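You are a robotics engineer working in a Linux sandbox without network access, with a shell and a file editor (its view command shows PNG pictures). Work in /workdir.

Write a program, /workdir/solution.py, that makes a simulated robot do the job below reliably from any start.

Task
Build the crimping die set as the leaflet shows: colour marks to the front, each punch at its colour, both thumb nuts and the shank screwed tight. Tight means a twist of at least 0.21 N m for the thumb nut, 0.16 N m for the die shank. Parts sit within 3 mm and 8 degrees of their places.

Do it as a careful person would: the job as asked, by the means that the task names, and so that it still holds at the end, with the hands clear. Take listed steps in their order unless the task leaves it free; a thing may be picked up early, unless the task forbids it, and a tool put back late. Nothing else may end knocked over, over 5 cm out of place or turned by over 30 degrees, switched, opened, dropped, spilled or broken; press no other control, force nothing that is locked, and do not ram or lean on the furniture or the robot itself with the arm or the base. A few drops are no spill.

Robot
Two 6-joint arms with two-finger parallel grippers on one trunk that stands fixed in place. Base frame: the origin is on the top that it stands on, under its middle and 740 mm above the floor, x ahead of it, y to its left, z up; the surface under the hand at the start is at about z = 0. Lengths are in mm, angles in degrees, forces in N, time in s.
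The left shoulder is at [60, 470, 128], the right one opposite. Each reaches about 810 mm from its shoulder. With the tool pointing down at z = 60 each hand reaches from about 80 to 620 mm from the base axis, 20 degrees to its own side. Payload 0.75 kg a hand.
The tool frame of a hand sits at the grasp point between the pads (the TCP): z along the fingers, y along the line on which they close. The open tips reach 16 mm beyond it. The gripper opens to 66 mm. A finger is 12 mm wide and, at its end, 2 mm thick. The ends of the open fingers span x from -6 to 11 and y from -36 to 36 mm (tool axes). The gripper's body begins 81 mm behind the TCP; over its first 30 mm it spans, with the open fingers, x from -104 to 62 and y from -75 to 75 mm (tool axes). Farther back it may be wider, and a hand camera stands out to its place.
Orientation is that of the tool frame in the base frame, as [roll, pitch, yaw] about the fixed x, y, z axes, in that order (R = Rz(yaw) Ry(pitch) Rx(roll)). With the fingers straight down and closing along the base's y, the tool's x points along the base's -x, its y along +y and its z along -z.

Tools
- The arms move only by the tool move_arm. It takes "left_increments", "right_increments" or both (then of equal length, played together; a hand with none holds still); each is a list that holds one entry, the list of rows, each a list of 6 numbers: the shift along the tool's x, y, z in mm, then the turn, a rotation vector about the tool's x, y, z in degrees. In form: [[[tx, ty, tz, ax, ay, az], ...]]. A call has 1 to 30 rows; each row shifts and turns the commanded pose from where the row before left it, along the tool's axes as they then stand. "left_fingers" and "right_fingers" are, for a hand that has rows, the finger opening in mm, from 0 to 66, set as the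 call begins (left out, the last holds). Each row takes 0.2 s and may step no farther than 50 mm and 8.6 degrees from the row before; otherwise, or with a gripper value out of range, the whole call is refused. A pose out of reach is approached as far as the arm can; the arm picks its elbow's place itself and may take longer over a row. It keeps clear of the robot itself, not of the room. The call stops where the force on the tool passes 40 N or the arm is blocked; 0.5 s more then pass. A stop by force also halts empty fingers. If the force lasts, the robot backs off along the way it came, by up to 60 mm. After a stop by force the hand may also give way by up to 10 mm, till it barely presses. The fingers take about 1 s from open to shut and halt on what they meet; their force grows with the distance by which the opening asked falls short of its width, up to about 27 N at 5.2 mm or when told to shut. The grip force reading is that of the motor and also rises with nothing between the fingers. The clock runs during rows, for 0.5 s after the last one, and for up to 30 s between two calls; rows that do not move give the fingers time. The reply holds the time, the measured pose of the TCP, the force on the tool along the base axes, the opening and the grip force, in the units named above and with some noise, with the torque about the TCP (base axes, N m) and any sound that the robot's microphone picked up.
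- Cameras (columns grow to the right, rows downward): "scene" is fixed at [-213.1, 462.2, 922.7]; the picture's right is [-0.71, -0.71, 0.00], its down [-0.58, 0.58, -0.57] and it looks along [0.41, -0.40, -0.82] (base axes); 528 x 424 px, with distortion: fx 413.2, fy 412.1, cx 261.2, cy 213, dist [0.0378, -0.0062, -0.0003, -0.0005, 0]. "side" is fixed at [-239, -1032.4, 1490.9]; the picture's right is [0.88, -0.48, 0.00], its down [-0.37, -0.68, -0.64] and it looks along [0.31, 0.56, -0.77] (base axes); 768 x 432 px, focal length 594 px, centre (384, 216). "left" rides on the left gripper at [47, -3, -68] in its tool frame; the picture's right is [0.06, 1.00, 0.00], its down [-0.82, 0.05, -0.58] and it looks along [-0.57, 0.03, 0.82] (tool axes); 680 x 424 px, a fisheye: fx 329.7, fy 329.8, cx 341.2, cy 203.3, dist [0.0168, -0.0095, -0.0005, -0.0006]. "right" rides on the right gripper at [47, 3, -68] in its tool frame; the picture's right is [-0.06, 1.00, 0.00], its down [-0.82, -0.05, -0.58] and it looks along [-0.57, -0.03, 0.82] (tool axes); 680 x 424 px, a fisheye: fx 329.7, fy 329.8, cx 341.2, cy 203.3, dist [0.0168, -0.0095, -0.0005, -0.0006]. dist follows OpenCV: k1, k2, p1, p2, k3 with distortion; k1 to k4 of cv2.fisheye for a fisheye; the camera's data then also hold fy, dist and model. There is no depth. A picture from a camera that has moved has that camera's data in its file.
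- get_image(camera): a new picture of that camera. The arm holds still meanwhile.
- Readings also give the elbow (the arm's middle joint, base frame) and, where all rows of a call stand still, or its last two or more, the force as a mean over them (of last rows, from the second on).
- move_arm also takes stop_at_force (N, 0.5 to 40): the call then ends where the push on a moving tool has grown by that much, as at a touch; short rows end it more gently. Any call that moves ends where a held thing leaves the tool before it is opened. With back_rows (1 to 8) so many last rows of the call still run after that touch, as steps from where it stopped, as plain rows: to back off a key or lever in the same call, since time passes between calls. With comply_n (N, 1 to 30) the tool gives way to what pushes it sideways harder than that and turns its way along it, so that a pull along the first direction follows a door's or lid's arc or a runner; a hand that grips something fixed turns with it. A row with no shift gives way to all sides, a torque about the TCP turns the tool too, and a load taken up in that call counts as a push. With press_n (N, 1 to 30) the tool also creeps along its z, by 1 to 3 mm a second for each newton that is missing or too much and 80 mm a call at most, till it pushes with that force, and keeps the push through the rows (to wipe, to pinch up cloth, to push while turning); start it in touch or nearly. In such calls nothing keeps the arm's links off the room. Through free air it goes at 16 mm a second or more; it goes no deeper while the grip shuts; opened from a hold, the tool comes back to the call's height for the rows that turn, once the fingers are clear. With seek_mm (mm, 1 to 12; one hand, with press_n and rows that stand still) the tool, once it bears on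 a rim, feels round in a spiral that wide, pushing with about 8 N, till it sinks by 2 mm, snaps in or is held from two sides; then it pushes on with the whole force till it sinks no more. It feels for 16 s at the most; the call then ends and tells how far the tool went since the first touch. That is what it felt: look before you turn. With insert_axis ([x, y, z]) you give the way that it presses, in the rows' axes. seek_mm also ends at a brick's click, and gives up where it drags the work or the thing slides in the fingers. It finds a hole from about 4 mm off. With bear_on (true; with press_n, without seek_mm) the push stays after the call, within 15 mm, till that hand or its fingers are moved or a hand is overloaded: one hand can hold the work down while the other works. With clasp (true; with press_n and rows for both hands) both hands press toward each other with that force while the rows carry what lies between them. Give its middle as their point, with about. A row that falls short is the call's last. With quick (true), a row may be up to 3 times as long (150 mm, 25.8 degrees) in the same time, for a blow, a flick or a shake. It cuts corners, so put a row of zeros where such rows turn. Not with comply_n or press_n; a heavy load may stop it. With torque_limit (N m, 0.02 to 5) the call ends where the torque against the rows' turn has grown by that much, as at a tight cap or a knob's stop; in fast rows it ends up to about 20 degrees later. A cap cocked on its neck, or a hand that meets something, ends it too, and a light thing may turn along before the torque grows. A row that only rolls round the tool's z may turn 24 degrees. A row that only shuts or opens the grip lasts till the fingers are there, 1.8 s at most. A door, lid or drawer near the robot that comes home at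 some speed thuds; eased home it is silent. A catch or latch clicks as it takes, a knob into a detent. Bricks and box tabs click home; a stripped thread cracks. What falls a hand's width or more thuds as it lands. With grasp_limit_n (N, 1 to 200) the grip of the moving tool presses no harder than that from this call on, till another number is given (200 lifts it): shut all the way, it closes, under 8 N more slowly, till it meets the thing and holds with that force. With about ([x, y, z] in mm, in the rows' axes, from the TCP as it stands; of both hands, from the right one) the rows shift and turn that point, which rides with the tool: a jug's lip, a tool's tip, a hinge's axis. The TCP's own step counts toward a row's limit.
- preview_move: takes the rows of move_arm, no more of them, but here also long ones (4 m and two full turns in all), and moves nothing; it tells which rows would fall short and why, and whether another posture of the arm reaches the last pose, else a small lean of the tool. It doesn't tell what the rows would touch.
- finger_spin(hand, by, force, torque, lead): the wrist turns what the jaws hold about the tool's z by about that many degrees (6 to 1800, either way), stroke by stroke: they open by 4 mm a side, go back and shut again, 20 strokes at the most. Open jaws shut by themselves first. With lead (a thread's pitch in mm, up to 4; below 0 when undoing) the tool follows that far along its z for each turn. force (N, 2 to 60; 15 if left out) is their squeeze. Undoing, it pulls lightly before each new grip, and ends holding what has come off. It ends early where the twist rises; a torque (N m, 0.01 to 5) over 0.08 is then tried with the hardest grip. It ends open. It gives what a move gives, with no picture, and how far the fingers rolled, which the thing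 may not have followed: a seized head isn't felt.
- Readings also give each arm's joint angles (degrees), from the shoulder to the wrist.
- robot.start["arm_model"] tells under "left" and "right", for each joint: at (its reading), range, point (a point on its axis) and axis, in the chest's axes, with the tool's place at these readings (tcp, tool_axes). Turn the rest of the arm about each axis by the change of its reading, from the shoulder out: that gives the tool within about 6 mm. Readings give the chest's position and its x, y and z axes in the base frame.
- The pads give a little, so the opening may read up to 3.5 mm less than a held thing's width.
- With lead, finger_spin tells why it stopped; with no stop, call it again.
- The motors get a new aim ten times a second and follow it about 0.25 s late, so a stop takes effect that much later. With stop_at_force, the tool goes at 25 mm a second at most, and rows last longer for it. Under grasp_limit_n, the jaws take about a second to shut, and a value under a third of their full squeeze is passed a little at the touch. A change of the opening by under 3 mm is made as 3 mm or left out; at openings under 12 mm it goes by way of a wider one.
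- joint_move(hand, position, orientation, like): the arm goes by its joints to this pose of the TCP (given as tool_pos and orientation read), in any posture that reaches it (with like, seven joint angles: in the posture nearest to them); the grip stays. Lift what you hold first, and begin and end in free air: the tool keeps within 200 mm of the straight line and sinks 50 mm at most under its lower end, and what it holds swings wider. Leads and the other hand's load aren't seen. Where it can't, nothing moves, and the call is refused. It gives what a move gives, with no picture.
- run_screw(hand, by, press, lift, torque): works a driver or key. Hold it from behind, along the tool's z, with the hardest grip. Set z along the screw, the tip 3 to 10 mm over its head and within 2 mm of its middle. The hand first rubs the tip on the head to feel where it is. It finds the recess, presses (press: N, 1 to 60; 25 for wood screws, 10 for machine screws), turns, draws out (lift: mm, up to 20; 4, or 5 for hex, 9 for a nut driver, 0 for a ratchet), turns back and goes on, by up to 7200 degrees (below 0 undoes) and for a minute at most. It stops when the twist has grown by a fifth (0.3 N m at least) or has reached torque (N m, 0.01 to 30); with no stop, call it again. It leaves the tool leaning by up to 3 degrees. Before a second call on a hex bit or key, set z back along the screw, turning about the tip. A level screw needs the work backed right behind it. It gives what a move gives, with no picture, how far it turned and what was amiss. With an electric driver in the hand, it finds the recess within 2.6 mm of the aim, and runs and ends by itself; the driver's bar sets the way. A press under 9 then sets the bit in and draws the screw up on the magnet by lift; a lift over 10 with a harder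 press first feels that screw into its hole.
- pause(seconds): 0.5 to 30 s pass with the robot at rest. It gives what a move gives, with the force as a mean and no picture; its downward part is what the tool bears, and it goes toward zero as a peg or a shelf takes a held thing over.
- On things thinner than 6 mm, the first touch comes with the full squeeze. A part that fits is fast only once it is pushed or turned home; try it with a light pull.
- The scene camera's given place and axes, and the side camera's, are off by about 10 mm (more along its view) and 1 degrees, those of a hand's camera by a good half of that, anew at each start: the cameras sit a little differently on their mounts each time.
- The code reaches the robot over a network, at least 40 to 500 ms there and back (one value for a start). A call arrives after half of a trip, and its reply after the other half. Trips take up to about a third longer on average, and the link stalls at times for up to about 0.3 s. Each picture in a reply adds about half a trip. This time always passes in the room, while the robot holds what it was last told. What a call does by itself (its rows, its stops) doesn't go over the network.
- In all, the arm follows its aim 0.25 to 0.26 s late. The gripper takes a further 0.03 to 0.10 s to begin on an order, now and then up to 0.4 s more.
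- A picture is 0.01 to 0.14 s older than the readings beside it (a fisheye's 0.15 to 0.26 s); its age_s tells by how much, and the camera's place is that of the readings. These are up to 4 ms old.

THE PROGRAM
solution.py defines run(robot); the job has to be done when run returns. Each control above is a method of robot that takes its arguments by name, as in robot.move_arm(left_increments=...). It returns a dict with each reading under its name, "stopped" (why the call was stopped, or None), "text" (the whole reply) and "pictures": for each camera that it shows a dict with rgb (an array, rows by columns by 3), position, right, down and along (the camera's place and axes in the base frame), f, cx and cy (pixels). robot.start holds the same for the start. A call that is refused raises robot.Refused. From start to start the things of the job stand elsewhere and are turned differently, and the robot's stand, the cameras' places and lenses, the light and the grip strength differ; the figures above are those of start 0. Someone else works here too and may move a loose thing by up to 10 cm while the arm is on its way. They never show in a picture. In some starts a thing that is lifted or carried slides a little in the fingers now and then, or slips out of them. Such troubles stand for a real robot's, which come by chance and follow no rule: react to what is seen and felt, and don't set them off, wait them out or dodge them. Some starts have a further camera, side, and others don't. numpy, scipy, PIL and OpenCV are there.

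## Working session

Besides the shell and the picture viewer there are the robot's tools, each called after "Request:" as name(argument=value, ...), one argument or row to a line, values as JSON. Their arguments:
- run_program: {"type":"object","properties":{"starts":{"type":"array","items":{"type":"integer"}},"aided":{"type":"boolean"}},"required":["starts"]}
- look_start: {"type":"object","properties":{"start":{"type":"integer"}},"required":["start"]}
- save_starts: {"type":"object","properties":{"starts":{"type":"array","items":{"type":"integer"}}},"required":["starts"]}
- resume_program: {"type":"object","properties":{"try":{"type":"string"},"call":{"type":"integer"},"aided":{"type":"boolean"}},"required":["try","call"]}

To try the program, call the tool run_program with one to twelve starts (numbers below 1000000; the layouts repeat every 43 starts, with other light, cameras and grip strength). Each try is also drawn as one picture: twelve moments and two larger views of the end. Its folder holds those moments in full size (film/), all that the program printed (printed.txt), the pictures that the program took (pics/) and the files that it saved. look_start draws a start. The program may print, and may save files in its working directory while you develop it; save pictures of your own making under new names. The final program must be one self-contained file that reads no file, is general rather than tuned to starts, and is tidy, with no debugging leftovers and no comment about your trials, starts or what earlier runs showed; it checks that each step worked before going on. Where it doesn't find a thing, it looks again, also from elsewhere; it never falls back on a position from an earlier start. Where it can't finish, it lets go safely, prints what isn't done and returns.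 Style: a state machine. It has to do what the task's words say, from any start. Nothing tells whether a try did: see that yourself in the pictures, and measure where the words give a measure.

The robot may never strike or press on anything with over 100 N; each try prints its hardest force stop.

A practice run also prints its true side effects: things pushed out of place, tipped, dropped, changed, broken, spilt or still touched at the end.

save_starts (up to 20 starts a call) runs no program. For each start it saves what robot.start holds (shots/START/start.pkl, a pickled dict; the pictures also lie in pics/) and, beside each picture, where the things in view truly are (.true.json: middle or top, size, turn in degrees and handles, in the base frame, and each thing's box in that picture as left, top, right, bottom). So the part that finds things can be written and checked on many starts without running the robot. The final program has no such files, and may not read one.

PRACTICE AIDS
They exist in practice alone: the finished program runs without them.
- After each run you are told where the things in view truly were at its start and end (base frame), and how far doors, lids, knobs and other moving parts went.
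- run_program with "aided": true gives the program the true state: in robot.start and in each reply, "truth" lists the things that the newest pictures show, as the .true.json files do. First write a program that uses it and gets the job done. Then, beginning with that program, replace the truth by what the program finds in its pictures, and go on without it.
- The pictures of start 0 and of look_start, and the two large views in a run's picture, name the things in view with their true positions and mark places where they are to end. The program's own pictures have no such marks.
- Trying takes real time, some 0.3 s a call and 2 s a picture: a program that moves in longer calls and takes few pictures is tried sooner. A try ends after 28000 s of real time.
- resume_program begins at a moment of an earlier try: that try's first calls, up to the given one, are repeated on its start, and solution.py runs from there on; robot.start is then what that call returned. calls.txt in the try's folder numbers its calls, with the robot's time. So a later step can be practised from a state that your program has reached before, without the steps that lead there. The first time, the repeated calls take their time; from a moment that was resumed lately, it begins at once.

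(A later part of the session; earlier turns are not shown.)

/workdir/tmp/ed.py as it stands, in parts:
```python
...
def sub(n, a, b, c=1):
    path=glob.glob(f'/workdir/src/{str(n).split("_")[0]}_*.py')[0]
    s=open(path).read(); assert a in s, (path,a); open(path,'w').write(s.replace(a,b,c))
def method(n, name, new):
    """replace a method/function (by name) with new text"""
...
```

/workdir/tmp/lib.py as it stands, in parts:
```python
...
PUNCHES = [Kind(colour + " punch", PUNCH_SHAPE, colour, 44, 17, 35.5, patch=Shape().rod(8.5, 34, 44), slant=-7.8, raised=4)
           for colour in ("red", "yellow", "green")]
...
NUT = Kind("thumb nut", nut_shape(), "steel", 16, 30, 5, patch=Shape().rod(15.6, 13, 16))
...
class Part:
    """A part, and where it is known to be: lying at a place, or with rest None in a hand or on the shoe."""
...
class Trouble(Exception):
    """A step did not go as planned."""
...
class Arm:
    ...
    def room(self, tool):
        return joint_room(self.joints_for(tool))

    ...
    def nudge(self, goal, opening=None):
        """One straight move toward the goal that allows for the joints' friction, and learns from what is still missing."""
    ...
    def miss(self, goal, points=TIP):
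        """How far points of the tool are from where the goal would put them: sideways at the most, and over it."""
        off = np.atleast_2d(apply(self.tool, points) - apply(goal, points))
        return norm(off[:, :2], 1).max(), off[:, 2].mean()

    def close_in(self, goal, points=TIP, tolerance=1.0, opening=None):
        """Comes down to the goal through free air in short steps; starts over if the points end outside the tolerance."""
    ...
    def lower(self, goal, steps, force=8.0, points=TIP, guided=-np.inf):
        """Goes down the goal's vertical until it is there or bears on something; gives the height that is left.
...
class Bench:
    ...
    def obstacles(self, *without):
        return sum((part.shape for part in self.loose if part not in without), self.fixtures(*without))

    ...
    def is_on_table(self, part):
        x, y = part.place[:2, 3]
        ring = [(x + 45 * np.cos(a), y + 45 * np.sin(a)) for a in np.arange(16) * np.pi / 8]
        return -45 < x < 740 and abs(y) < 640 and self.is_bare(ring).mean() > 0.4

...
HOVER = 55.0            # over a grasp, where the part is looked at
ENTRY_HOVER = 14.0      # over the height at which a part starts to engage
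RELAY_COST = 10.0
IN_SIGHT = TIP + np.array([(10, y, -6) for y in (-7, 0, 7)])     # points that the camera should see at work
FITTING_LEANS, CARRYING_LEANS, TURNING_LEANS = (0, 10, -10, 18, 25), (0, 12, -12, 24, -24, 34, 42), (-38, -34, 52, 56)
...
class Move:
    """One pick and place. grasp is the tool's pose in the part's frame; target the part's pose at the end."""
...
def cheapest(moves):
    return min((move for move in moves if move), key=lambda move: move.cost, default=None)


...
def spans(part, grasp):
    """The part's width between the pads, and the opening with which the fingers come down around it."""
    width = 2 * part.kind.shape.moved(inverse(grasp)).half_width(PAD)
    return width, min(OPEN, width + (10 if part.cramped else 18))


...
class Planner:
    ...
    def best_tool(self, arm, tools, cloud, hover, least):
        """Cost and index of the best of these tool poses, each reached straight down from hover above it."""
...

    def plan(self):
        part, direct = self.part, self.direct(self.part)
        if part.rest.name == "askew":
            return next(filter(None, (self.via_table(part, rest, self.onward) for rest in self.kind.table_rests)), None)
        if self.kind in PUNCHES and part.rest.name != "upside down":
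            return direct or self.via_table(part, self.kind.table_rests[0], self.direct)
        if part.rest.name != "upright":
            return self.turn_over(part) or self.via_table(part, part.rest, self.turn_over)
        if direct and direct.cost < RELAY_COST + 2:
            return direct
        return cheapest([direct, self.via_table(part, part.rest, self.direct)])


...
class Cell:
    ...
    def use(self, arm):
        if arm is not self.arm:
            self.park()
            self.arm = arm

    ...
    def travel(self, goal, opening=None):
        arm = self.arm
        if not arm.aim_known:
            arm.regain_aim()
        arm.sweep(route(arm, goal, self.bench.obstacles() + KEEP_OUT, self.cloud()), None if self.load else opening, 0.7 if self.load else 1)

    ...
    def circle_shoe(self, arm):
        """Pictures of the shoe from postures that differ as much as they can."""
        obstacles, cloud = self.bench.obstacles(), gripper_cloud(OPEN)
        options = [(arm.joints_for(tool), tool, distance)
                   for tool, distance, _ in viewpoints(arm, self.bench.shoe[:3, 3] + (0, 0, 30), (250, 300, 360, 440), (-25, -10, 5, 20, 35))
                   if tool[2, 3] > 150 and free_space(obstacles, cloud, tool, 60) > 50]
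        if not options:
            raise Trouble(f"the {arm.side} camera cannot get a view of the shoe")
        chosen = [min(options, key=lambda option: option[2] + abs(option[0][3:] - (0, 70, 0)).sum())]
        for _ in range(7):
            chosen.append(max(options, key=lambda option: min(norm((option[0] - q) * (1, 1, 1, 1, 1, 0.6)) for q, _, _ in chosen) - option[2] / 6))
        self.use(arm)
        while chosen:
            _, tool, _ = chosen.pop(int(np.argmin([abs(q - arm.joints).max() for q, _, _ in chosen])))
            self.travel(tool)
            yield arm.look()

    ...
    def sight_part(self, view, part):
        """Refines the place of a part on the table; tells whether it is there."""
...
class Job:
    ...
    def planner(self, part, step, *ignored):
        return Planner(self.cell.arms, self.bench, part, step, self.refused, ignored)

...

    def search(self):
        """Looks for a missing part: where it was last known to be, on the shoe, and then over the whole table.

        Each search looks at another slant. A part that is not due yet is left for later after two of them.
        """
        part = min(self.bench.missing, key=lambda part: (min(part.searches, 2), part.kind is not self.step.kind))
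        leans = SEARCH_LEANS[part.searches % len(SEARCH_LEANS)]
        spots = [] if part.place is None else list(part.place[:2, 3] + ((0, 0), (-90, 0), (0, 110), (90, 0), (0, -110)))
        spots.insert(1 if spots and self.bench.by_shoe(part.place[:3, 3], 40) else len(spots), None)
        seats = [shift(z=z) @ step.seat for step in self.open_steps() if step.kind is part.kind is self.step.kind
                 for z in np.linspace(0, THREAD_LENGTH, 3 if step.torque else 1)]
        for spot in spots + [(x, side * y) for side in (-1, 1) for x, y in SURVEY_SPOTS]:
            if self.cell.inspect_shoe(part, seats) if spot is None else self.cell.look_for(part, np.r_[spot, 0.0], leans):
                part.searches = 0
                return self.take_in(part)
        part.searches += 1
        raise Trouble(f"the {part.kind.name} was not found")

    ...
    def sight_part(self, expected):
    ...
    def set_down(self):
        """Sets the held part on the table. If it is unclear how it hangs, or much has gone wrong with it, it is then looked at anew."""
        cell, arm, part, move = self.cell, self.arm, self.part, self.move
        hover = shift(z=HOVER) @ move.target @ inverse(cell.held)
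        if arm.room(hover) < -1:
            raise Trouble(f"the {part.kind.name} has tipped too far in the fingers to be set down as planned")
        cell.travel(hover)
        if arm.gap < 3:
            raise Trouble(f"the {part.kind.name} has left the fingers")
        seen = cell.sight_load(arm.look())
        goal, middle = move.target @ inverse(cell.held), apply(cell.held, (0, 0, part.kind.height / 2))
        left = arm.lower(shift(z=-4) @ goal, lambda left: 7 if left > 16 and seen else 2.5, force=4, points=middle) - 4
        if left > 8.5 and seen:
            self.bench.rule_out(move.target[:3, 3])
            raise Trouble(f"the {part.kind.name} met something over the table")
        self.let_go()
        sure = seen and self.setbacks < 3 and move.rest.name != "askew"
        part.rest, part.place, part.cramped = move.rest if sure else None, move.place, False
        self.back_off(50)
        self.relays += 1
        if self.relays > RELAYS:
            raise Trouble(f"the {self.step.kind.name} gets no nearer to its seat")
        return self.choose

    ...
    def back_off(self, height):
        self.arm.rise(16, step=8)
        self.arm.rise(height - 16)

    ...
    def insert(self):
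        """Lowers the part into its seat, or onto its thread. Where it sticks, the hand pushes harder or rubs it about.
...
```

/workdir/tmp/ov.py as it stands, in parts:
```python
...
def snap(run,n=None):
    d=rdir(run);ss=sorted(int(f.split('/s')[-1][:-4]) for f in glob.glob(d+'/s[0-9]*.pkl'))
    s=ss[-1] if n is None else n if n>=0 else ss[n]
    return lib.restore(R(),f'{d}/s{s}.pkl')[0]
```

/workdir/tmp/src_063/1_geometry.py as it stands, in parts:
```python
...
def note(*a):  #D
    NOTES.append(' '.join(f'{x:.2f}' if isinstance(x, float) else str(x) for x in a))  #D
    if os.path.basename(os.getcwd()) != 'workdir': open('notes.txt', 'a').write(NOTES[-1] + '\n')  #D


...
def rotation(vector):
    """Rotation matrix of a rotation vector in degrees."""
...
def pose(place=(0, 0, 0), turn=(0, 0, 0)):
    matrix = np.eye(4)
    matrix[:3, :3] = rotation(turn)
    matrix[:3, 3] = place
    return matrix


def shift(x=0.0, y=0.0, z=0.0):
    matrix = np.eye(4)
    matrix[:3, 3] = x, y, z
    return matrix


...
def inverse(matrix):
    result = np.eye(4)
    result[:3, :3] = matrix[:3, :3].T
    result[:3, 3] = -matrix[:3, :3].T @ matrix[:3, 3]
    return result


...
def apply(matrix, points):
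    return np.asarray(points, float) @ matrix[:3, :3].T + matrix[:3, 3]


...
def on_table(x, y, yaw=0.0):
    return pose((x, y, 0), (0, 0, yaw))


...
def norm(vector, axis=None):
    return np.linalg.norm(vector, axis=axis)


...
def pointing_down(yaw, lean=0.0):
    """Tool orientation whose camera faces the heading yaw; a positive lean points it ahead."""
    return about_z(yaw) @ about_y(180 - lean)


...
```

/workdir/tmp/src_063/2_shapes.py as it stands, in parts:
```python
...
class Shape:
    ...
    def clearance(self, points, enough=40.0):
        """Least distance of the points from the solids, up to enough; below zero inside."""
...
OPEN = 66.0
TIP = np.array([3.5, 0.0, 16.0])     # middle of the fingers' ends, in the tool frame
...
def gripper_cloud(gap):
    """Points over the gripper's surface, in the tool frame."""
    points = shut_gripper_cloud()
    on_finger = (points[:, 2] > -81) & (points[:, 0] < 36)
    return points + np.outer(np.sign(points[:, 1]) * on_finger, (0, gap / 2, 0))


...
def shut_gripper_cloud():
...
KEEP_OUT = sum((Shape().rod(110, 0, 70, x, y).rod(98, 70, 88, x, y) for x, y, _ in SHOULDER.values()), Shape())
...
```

Request:
run_program(
  starts=[60,61],
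)

```text
start 60: the program ran to its end; ended at 2139 s after 1355 calls; force stops 0; side effects: none; picture: runs/063_start60/film.png
truly, at the start (base frame, mm): die shoe middle [261.0, -7.0, 63.0], turned -71.0 degrees; anvil middle [578.0, 219.0, 12.0], turned -24.0 degrees; strip guide middle [148.0, 347.0, 10.0], turned 72.0 degrees; stop post middle [365.0, 181.0, 20.0], turned -125.0 degrees; die spring middle [295.0, 193.0, 25.0], turned 81.0 degrees; guide bush middle [154.0, 236.0, 14.0], turned 57.0 degrees; strip guide middle [438.0, 261.0, 10.0], turned 88.0 degrees; stop post middle [199.0, 143.0, 20.0], turned 140.0 degrees; die spring middle [347.0, 235.0, 25.0], turned -66.0 degrees; guide bush middle [324.0, 371.0, 14.0], turned 68.0 degrees; punch plate middle [454.0, -11.0, 6.0], turned -88.0 degrees; wire punch middle [262.0, -285.0, 26.0], turned -62.0 degrees; sleeve punch middle [223.0, -210.0, 26.0], turned -62.0 degrees; trim punch middle [243.0, -247.0, 26.0], turned -62.0 degrees; top plate middle [471.0, -252.0, 11.0], turned -113.0 degrees; thumb nut middle [335.0, -213.0, 8.0], turned -105.0 degrees
truly, at the end (base frame, mm): die shoe middle [262.0, -7.0, 63.0], turned -71.0 degrees; anvil middle [262.0, -7.0, 34.0], turned -70.0 degrees; strip guide middle [298.0, 5.0, 32.0], turned -71.0 degrees; stop post middle [278.0, -52.0, 42.0], turned -160.0 degrees; die spring middle [236.0, 64.0, 47.0], turned 112.0 degrees; guide bush middle [237.0, 64.0, 86.0], turned 64.0 degrees; strip guide middle [226.0, -20.0, 32.0], turned 109.0 degrees; stop post middle [246.0, 38.0, 42.0], turned 155.0 degrees; die spring middle [286.0, -79.0, 47.0], turned -104.0 degrees; punch plate middle [262.0, -9.0, 83.0], turned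 -71.0 degrees; wire punch middle [254.0, 14.0, 77.0], turned -58.0 degrees; sleeve punch middle [262.0, -9.0, 77.0], turned -12.0 degrees; trim punch middle [270.0, -32.0, 77.0], turned -12.0 degrees; top plate middle [262.0, -8.0, 110.0], turned -70.0 degrees; thumb nut middle [287.0, -79.0, 117.0], turned -95.0 degrees; thumb nut middle [236.0, 65.0, 117.0], turned -16.0 degrees
approach: the guide bush is not where it was
The die set is built.

start 61: the program ran to its end; ended at 1680 s after 1171 calls; force stops 0; side effects: none; picture: runs/063_start61/film.png
truly, at the start (base frame, mm): die shoe middle [163.0, -47.0, 63.0], turned 60.0 degrees; anvil middle [281.0, 331.0, 12.0], turned 128.0 degrees; strip guide middle [223.0, 170.0, 10.0], turned 116.0 degrees; stop post middle [88.0, 184.0, 20.0], turned 123.0 degrees; die spring middle [179.0, 244.0, 25.0], turned -95.0 degrees; guide bush middle [192.0, 413.0, 14.0], turned 136.0 degrees; strip guide middle [381.0, 331.0, 10.0], turned 149.0 degrees; stop post middle [9.0, 255.0, 20.0], turned -143.0 degrees; die spring middle [213.0, 346.0, 25.0], turned 3.0 degrees; guide bush middle [238.0, 474.0, 14.0], turned -47.0 degrees; punch plate middle [348.0, 118.0, 6.0], turned -110.0 degrees; wire punch middle [51.0, -304.0, 26.0], turned -120.0 degrees; sleeve punch middle [92.0, -231.0, 26.0], turned -120.0 degrees; trim punch middle [72.0, -267.0, 26.0], turned -120.0 degrees; top plate middle [328.0, -97.0, 11.0], turned -91.0 degrees; thumb nut middle [275.0, -235.0, 8.0], turned -75.0 degrees
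truly, at the end (base frame, mm): die shoe middle [163.0, -47.0, 63.0], turned 60.0 degrees; anvil middle [163.0, -47.0, 34.0], turned 60.0 degrees; strip guide middle [196.0, -67.0, 32.0], turned 59.0 degrees; stop post middle [139.0, -88.0, 42.0], turned 106.0 degrees; die spring middle [124.0, -113.0, 47.0], turned -137.0 degrees; guide bush middle [124.0, -112.0, 86.0], turned -124.0 degrees; strip guide middle [129.0, -28.0, 32.0], turned -120.0 degrees; stop post middle [187.0, -6.0, 42.0], turned 13.0 degrees; die spring middle [202.0, 18.0, 47.0], turned -76.0 degrees; guide bush middle [201.0, 18.0, 86.0], turned -82.0 degrees; punch plate middle [162.0, -48.0, 83.0], turned 60.0 degrees; wire punch middle [149.0, -68.0, 77.0], turned -134.0 degrees; sleeve punch middle [162.0, -48.0, 77.0], turned -164.0 degrees; trim punch middle [174.0, -27.0, 77.0], turned -149.0 degrees; top plate middle [162.0, -47.0, 110.0], turned -120.0 degrees; thumb nut middle [124.0, -112.0, 117.0], turned -55.0 degrees
approach: the punch plate lies otherwise than planned
approach: the punch plate lies otherwise than planned
The die set is built.
```

```bash
cd /workdir; ls runs/063_start61 runs/063_start61/film; python -c "
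import cv2;print(cv2.imread('runs/063_start61/film.png').shape)"; ls runs/063_start61/pics | wc -l; ls runs/063_start61/pics | tail -3; tail -5 runs/063_start61/calls.txt | cut -c1-200
```

```text
runs/063_start61:
calls.txt
film
film.png
pics
printed.txt
solution.py

runs/063_start61/film:
00_0s.png
01_38s.png
02_95s.png
03_180s.png
04_280s.png
05_394s.png
06_603s.png
07_832s.png
08_1027s.png
09_1207s.png
10_1489s.png
11_1680s.png
(1000, 1280, 3)
380
994_right.png
999_right.json
999_right.png
1167 1673.6 s move_arm
1168 1675.0 s move_arm
1169 1675.2 s get_image
1170 1676.2 s joint_move
1171 1679.9 s move_arm
```

View /workdir/runs/063_start61/film.png

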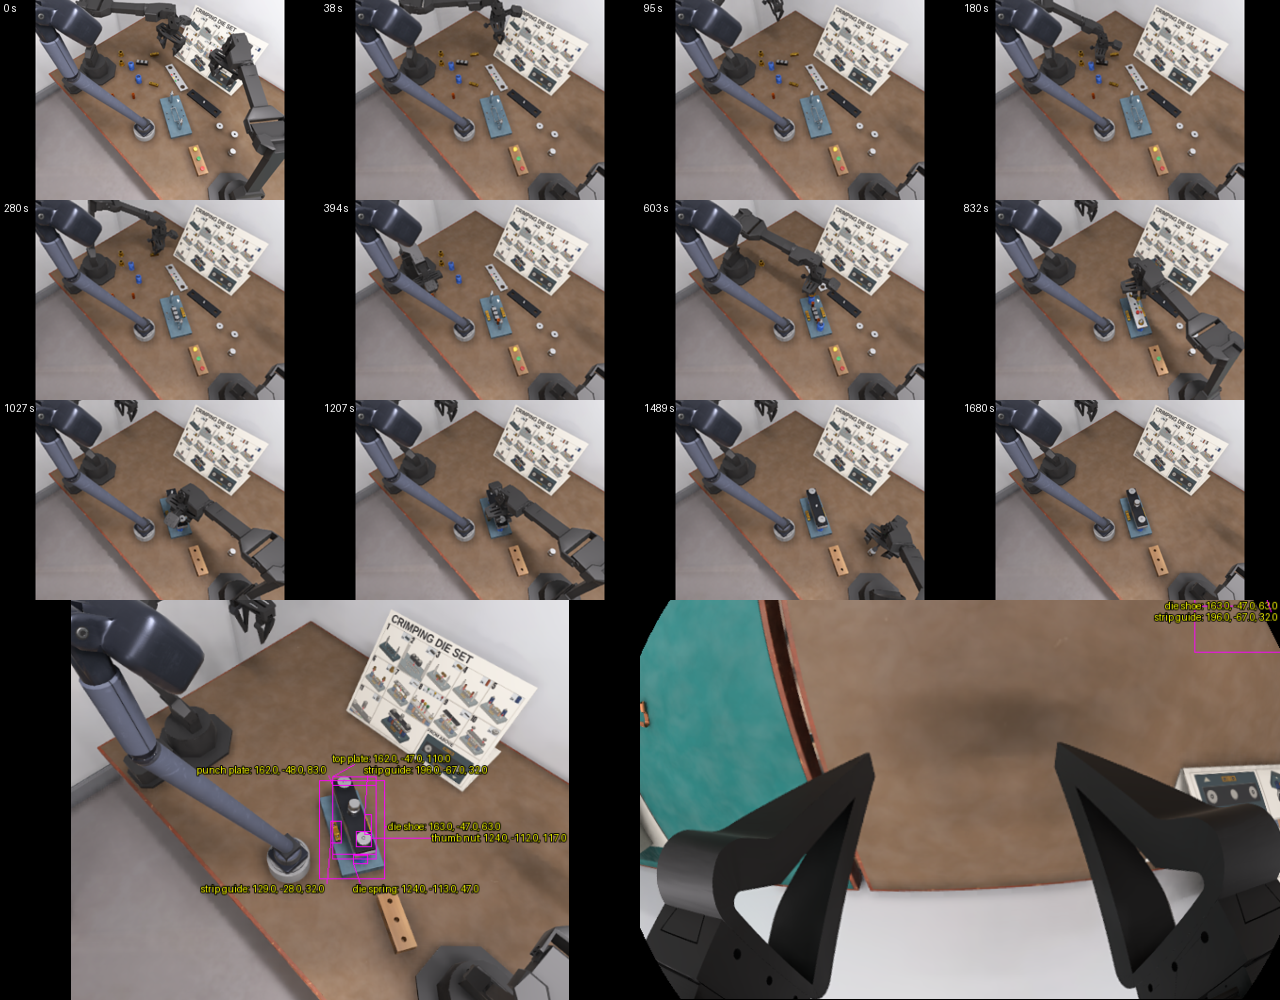

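```bash
cd /workdir && python - <<'E'
import cv2,glob,numpy as np
L=[l.split() for l in open('runs/063_start61/calls.txt') if 'get_image' in l]
sel=[l for l in L if 600<float(l[1])<740];ims=[]
for l in sel:
    f=glob.glob(f'runs/063_start61/pics/{int(l[0]):03d}_*.png')[0];im=cv2.resize(cv2.imread(f)[::-1,::-1],None,fx=.42,fy=.42);cv2.putText(im,f'{l[0]} {l[1]} {f[-9:-4]}',(3,14),0,.45,(0,255,255),1);ims.append(im)
ims=ims[:25]
while len(ims)%5: ims.append(ims[0]*0)
cv2.imwrite('tmp/a.png',np.vstack([np.hstack(ims[i:i+5]) for i in range(0,len(ims),5)]))
E
```

```text
Traceback (most recent call last):
  File "<stdin>", line 5, in <module>
IndexError: list index out of range
```

View /workdir/tmp/a.png

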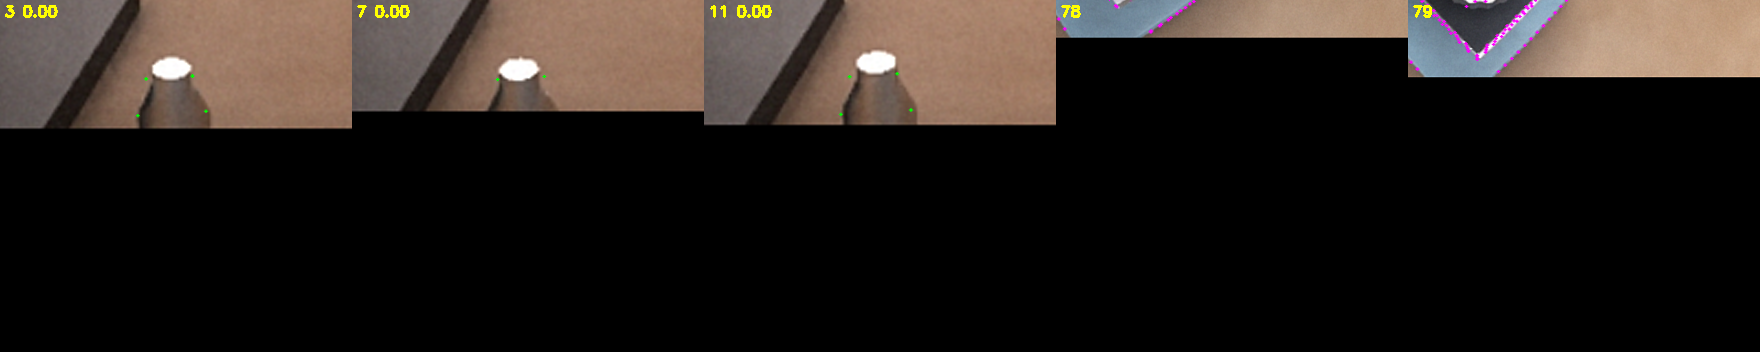

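```bash
cd /workdir && rm tmp/a.png && python - <<'E'
import cv2,glob,numpy as np
T={int(l.split()[0]):float(l.split()[1]) for l in open('runs/063_start61/calls.txt') if l[0].isdigit()}
fs=sorted((int(f.split('/')[-1].split('_')[0]),f) for f in glob.glob('runs/063_start61/pics/*.png'));ims=[]
for n,f in fs:
    if 600<T.get(n,0)<740:
        im=cv2.resize(cv2.imread(f)[::-1,::-1],None,fx=.42,fy=.42);cv2.putText(im,f'{n} {T[n]} {f[-9:-4]}',(3,14),0,.45,(0,255,255),1);ims.append(im)
ims=ims[:25]
while len(ims)%5: ims.append(ims[0]*0)
cv2.imwrite('tmp/a.png',np.vstack([np.hstack(ims[i:i+5]) for i in range(0,len(ims),5)]))
E
```

```text
(no output)
```

View /workdir/tmp/a.png

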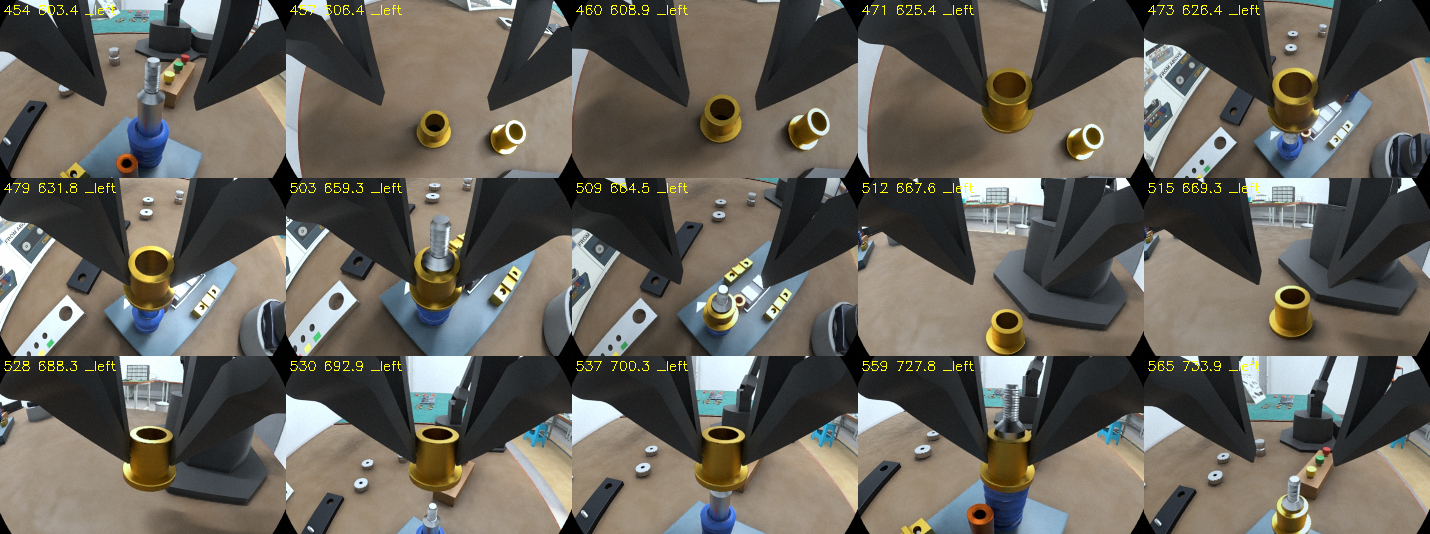

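```bash
cd /workdir && cat > tmp/pv.py <<'E'
import cv2,glob,sys,numpy as np
run,t0,t1=sys.argv[1],float(sys.argv[2]),float(sys.argv[3]);sc=float(sys.argv[4]);cols=int(sys.argv[5])
T={int(l.split()[0]):float(l.split()[1]) for l in open(f'runs/{run}/calls.txt') if l[0].isdigit()}
fs=sorted((int(f.split('/')[-1].split('_')[0]),f) for f in glob.glob(f'runs/{run}/pics/*.png'));ims=[]
for n,f in fs:
    if t0<T.get(n,0)<t1:
        im=cv2.resize(cv2.imread(f)[::-1,::-1],None,fx=sc,fy=sc);cv2.putText(im,f'{n} {T[n]} {f[-9:-4]}',(3,14),0,.45,(0,255,255),1);ims.append(im)
ims=ims[:25]
while len(ims)%cols: ims.append(ims[0]*0)
cv2.imwrite('tmp/a.png',np.vstack([np.hstack(ims[i:i+cols]) for i in range(0,len(ims),cols)]))
E
python tmp/pv.py 063_start61 734 800 0.5 4
```

```text
(no output)
```

View /workdir/tmp/a.png

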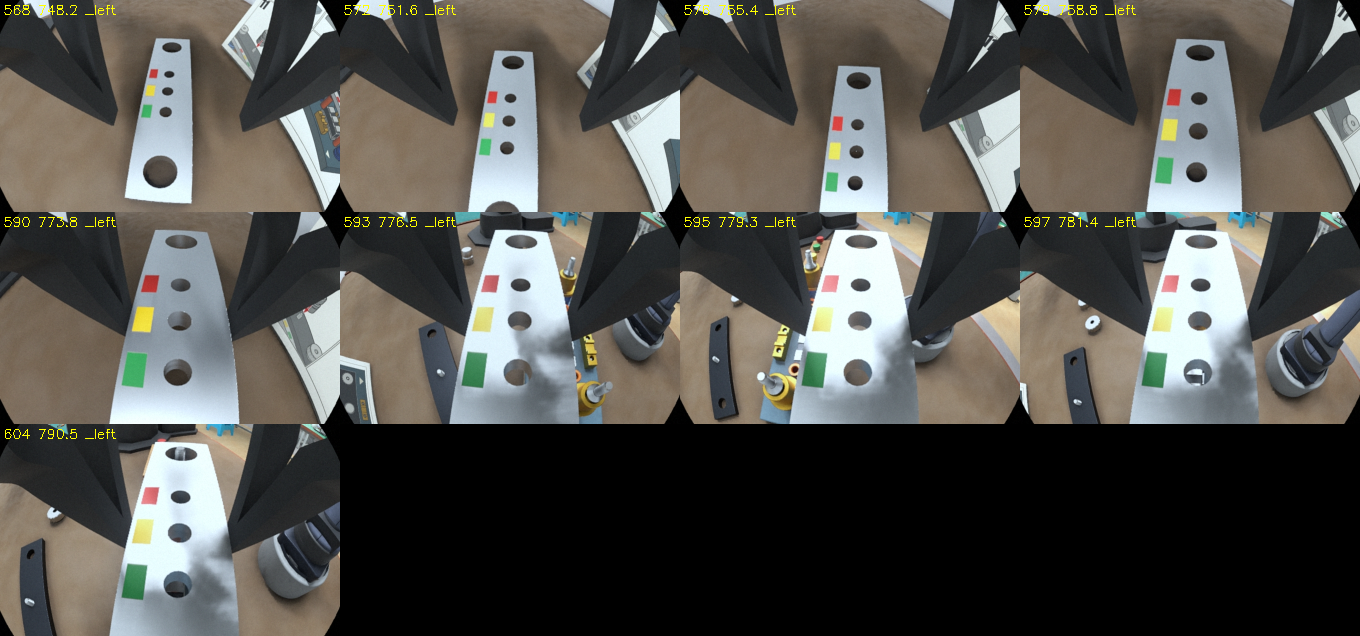

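```bash
cd /workdir && grep -n "def pointing_down" -A5 src/1_geometry.py; grep -n "def shut_gripper_cloud" -B2 -A6 src/2_shapes.py; grep -n "def gripper_cloud" -A14 src/2_shapes.py; grep -n "def clearance" -A16 src/2_shapes.py; cd tmp && cat > e.py <<'E'
from ed import *
sub(7,'RELAY_COST = 10.0\n','SHOVE = 55.0            # how far a part is pushed that cannot be gripped where it lies\nRELAY_COST = 10.0\n')
sub(7,'''    def plan(self):''','''    def shove(self):
        """The best stroke of the shut fingers that pushes the part along the table to where it has more room."""
        part, shape, cloud, moves = self.part, self.part.shape, shut_gripper_cloud(), []
        tips = np.vstack([cloud[cloud[:, 2] > -40] - (0, 0, z) for z in (0, 10, 20)])
        for angle in range(0, 360, 15):
            way = rotation((0, 0, angle))[:, 0]
            rooms = [self.obstacles.clearance(shape.cloud + share * SHOVE * way, 70) for share in (0, 0.2, 0.5, 1)]
            if min(rooms) < min(0, rooms[0]) - 1.5 or not self.bench.is_on_table(Part(self.kind, part.rest, shift(*2 * SHOVE * way) @ part.place)):
                continue
            for yaw, lean in product(range(0, 360, 45), (0, 20, -20)):
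                tool = pointing_down(angle + yaw, lean)
                tool[:3, 3] = *(part.place[:3, 3] - apply(tool, TIP))[:2], 3 - apply(tool, cloud)[:, 2].min()
                while shape.clearance(apply(tool, tips)) < 2.5:
                    tool = shift(*-2 * way) @ tool
                for arm in self.arms:
                    cost = max(self.best_tool(arm, [shift(*share * SHOVE * way) @ tool], cloud, HOVER, 1.5)[0] for share in (0, 0.5, 1))
                    if cost < np.inf:
                        moves.append(Move(arm, inverse(part.pose) @ tool, shift(*SHOVE * way) @ part.pose, cost / 2 - rooms[-1]))
        return cheapest(moves)

    def plan(self):''')
sub(9,'''        if not options:
            raise Trouble(f"no way to move the {self.step.kind.name}")
''','''        if not options:
            self.part = parts[self.setbacks % len(parts)]
            return self.shove
''')
sub(9,'''    def search(self):''','''    def shove(self):
        """Pushes a part that cannot be gripped where it lies a little way along the table; it is then looked for anew."""
        cell, part, move = self.cell, self.part, self.planner(self.part, self.step).shove()
        if not move:
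            part.rest = None
            raise Trouble(f"no way to move the {part.kind.name}")
        stroke = (move.target - part.pose)[:3, 3]
        note("shove", part.kind.name, part.place[:2, 3], stroke, move.arm.side, move.cost, (part.pose @ move.grasp)[:3, 2])  #D
        self.hover(move, 0)
        start, top, part.rest = part.pose @ move.grasp, np.vstack(part.shape.corners)[:, 2].max(), None
        self.arm.close_in(shift(z=top + 3) @ start, opening=0)
        if self.arm.lower(start, lambda left: 4, force=5) < 5:
            idle = self.arm.force
            for share in np.linspace(0.1, 1, 10):
                self.arm.nudge(shift(*share * stroke) @ start)
                note("  pushed", self.arm.miss(start), self.arm.force - idle)  #D
                if norm(self.arm.force - idle) > 14:
                    break
            part.place = shift(*share * stroke) @ part.place
        return self.relayed()

    def search(self):''')
method(9,'approach','''
    def hover(self, move, opening):
        """Brings the hand high over the part, as wide open as there is room for, and looks that the part lies as planned."""
        planned = self.part.pose
        hover = shift(z=HOVER) @ planned @ move.grasp
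        self.cell.use(move.arm)
        self.cell.travel(hover, OPEN if KEEP_OUT.clearance(apply(hover, gripper_cloud(OPEN))) > 20 else opening)
        self.sight_part(planned)

    def approach(self):
        """Brings the open fingers over the part, and looks twice on the way."""
        part, move, opening = self.part, self.move, spans(self.part, self.move.grasp)[1]
        self.hover(move, opening)
        over = np.vstack(part.shape.corners)[:, 2].max() - apply(part.pose @ move.grasp, TIP)[2] + 4
        self.arm.close_in(shift(z=over + 7) @ part.pose @ move.grasp, tolerance=2, opening=opening)
        self.sight_part(part.pose)
        self.arm.close_in(shift(z=over) @ part.pose @ move.grasp)
        return self.grasp
''')
sub(9,'''move.place, False
        self.back_off(50)
''','''move.place, False
        return self.relayed()

    def relayed(self):
        self.back_off(50)
''')
E
python e.py; cd ..; python build.py lib; cat > tmp/t97.py <<'E'
import sys,time; sys.path.insert(0,'tmp')
from fv import *
np.set_printoptions(precision=1,suppress=True)
job=snap('062_start54',-3);part=next(q for q in job.bench.loose if q.kind is NUT);job.refused.clear()
def go(job,part):
    for i in range(3):
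        t=time.time();m=job.planner(part,job.step).shove()
        print('  ',m and (m.arm.side,round(m.cost),(m.target-part.pose)[:2,3],apply(part.pose@m.grasp,TIP)-part.place[:3,3],(part.pose@m.grasp)[:3,2]),round(time.time()-t),end='')
        if not m: break
        part.place=shift(*(m.target-part.pose)[:3,3])@part.place
        if job.planner(part,job.step).plan(): print(' -> plan',end='');break
    print()
go(job,part)
job=snap('059_start57',-3);part=next(q for q in job.bench.parts if q.kind is PUNCHES[0]);part.cramped=True;job.refused.clear();go(job,part)
for x,y,a in ((137,-371.7,124),(197.5,-387.8,37),(160.5,-393.3,100)):
    part.place=on_table(x,y,a);print(bool(job.planner(part,job.step).plan()));go(job,part)
E
python tmp/t97.py; grep -n "^== choose" runs/062_start54/notes.txt | tail -17 | head -4; tail -2 runs/062_start54/calls.txt
```

```text
113:def pointing_down(yaw, lean=0.0):
114-    """Tool orientation whose camera faces the heading yaw; a positive lean points it ahead."""
115-    return about_z(yaw) @ about_y(180 - lean)
116-
117-
118-# ---------------------------------------------------------------- kinematics
175-
176-@cache
177:def shut_gripper_cloud():
178-    sections = np.array(FINGER_SECTIONS)[::-1]
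179-    points = []
180-    for z, side in product(np.r_[16, 12, np.arange(6, -82, -7)], (1, -1)):
181-        x0, x1, y0, y1 = (np.interp(z, sections[:, 0], column) for column in sections.T[1:])
182-        xs, ys = np.linspace(x0, x1, 3 + int((x1 - x0) // 14)), np.linspace(y0, y1, 2 + int((y1 - y0) // 10))
183-        points += [(x, side * (y + 0.01), z) for x, y in product(xs, ys) if x in (x0, x1) or y in (y0, y1)]
169:def gripper_cloud(gap):
170-    """Points over the gripper's surface, in the tool frame."""
171-    points = shut_gripper_cloud()
172-    on_finger = (points[:, 2] > -81) & (points[:, 0] < 36)
173-    return points + np.outer(np.sign(points[:, 1]) * on_finger, (0, gap / 2, 0))
174-
175-
176-@cache
177-def shut_gripper_cloud():
178-    sections = np.array(FINGER_SECTIONS)[::-1]
179-    points = []
180-    for z, side in product(np.r_[16, 12, np.arange(6, -82, -7)], (1, -1)):
181-        x0, x1, y0, y1 = (np.interp(z, sections[:, 0], column) for column in sections.T[1:])
182-        xs, ys = np.linspace(x0, x1, 3 + int((x1 - x0) // 14)), np.linspace(y0, y1, 2 + int((y1 - y0) // 10))
183-        points += [(x, side * (y + 0.01), z) for x, y in product(xs, ys) if x in (x0, x1) or y in (y0, y1)]
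123:    def clearance(self, points, enough=40.0):
124-        """Least distance of the points from the solids, up to enough; below zero inside."""
125-        low, high = self.bounds[:, 0] - enough, self.bounds[:, 1] + enough
126-        least = enough
127-        for i in np.flatnonzero((points.max(0) > low).all(1) & (points.min(0) < high).all(1)):
128-            near = points[((points > low[i]) & (points < high[i])).all(1)]
129-            if len(near):
130-                least = min(least, (near @ self.planes[i, :, :3].T + self.planes[i, :, 3]).max(1).min())
131-        return least
132-
133-
134-# ---------------------------------------------------------------- the gripper
135-
136-OPEN = 66.0
137-TIP = np.array([3.5, 0.0, 16.0])     # middle of the fingers' ends, in the tool frame
138-FINGER_SECTIONS = (                  # z, then the spans in x and, from the gripping face outward, in y
139-    (16, -1.2, 8.8, 0.0, 1.0), (-38, -21, 19.2, 5.4, 26), (-47, -24, 26, 6, 28), (-64, -27, 33, 8, 30), (-81, -22, 22, 8, 30))
   ('right', -23, array([-53.1,  14.2]), array([ 42.5, -11.4,   4.4]), array([ 0.2, -0.3, -0.9])) 3 -> plan
   ('right', -7, array([ 38.9, -38.9]), array([-18.4,  18.4,   1.6]), array([ 0., -0., -1.])) 2 -> plan
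False
   ('right', 10, array([ 47.6, -27.5]), array([-27.7,  16. ,   4.6]), array([-0.2, -0.3, -0.9])) 2 -> plan
True
   ('right', -69, array([ 53.1, -14.2]), array([-17.4,   4.7,   4.6]), array([-0.3, -0.2, -0.9])) 3 -> plan
False
   ('right', -6, array([ 47.6, -27.5]), array([-26. ,  15. ,   4.6]), array([-0.2, -0.3, -0.9])) 2 -> plan
12:== choose t=1446 calls=1080
27:== choose t=1506 calls=1119
86:== choose t=1653 calls=1221
118:== choose t=1711 calls=1275
1526 2286.7 s joint_move
1527 2289.8 s move_arm
```

```bash
cd /workdir && ls && wc -l src/*.py && grep -n "^== choose\|no way" runs/062_start54/notes.txt | tail -20; ls runs | tail -8
```

```text
build.py
dev
pics
runs
shots
solution.py
src
start0
tmp
   150 src/1_geometry.py
   266 src/2_shapes.py
   163 src/3_vision.py
   131 src/3b_colour.py
   129 src/4_parts.py
   242 src/4b_finder.py
   304 src/5_arm.py
   170 src/6_bench.py
   256 src/7_plan.py
   342 src/8_cell.py
    22 src/99_dev.py
   547 src/9_job.py
  2722 total
137:== choose t=1757 calls=1308
152:== choose t=1787 calls=1327
161:== choose t=1959 calls=1371
236:== choose t=2274 calls=1518
237:== choose t=2274 calls=1518
238:TROUBLE no way to move the thumb nut
240:== choose t=2276 calls=1519
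241:TROUBLE no way to move the thumb nut
243:== choose t=2277 calls=1520
244:TROUBLE no way to move the thumb nut
246:== choose t=2279 calls=1521
247:TROUBLE no way to move the thumb nut
249:== choose t=2281 calls=1522
250:TROUBLE no way to move the thumb nut
252:== choose t=2282 calls=1523
253:TROUBLE no way to move the thumb nut
255:== choose t=2284 calls=1524
256:TROUBLE no way to move the thumb nut
258:== choose t=2286 calls=1525
259:TROUBLE no way to move the thumb nut
059_start57
059_start58
059_start59
060_start55
061_start57
062_start54
063_start60
063_start61
```

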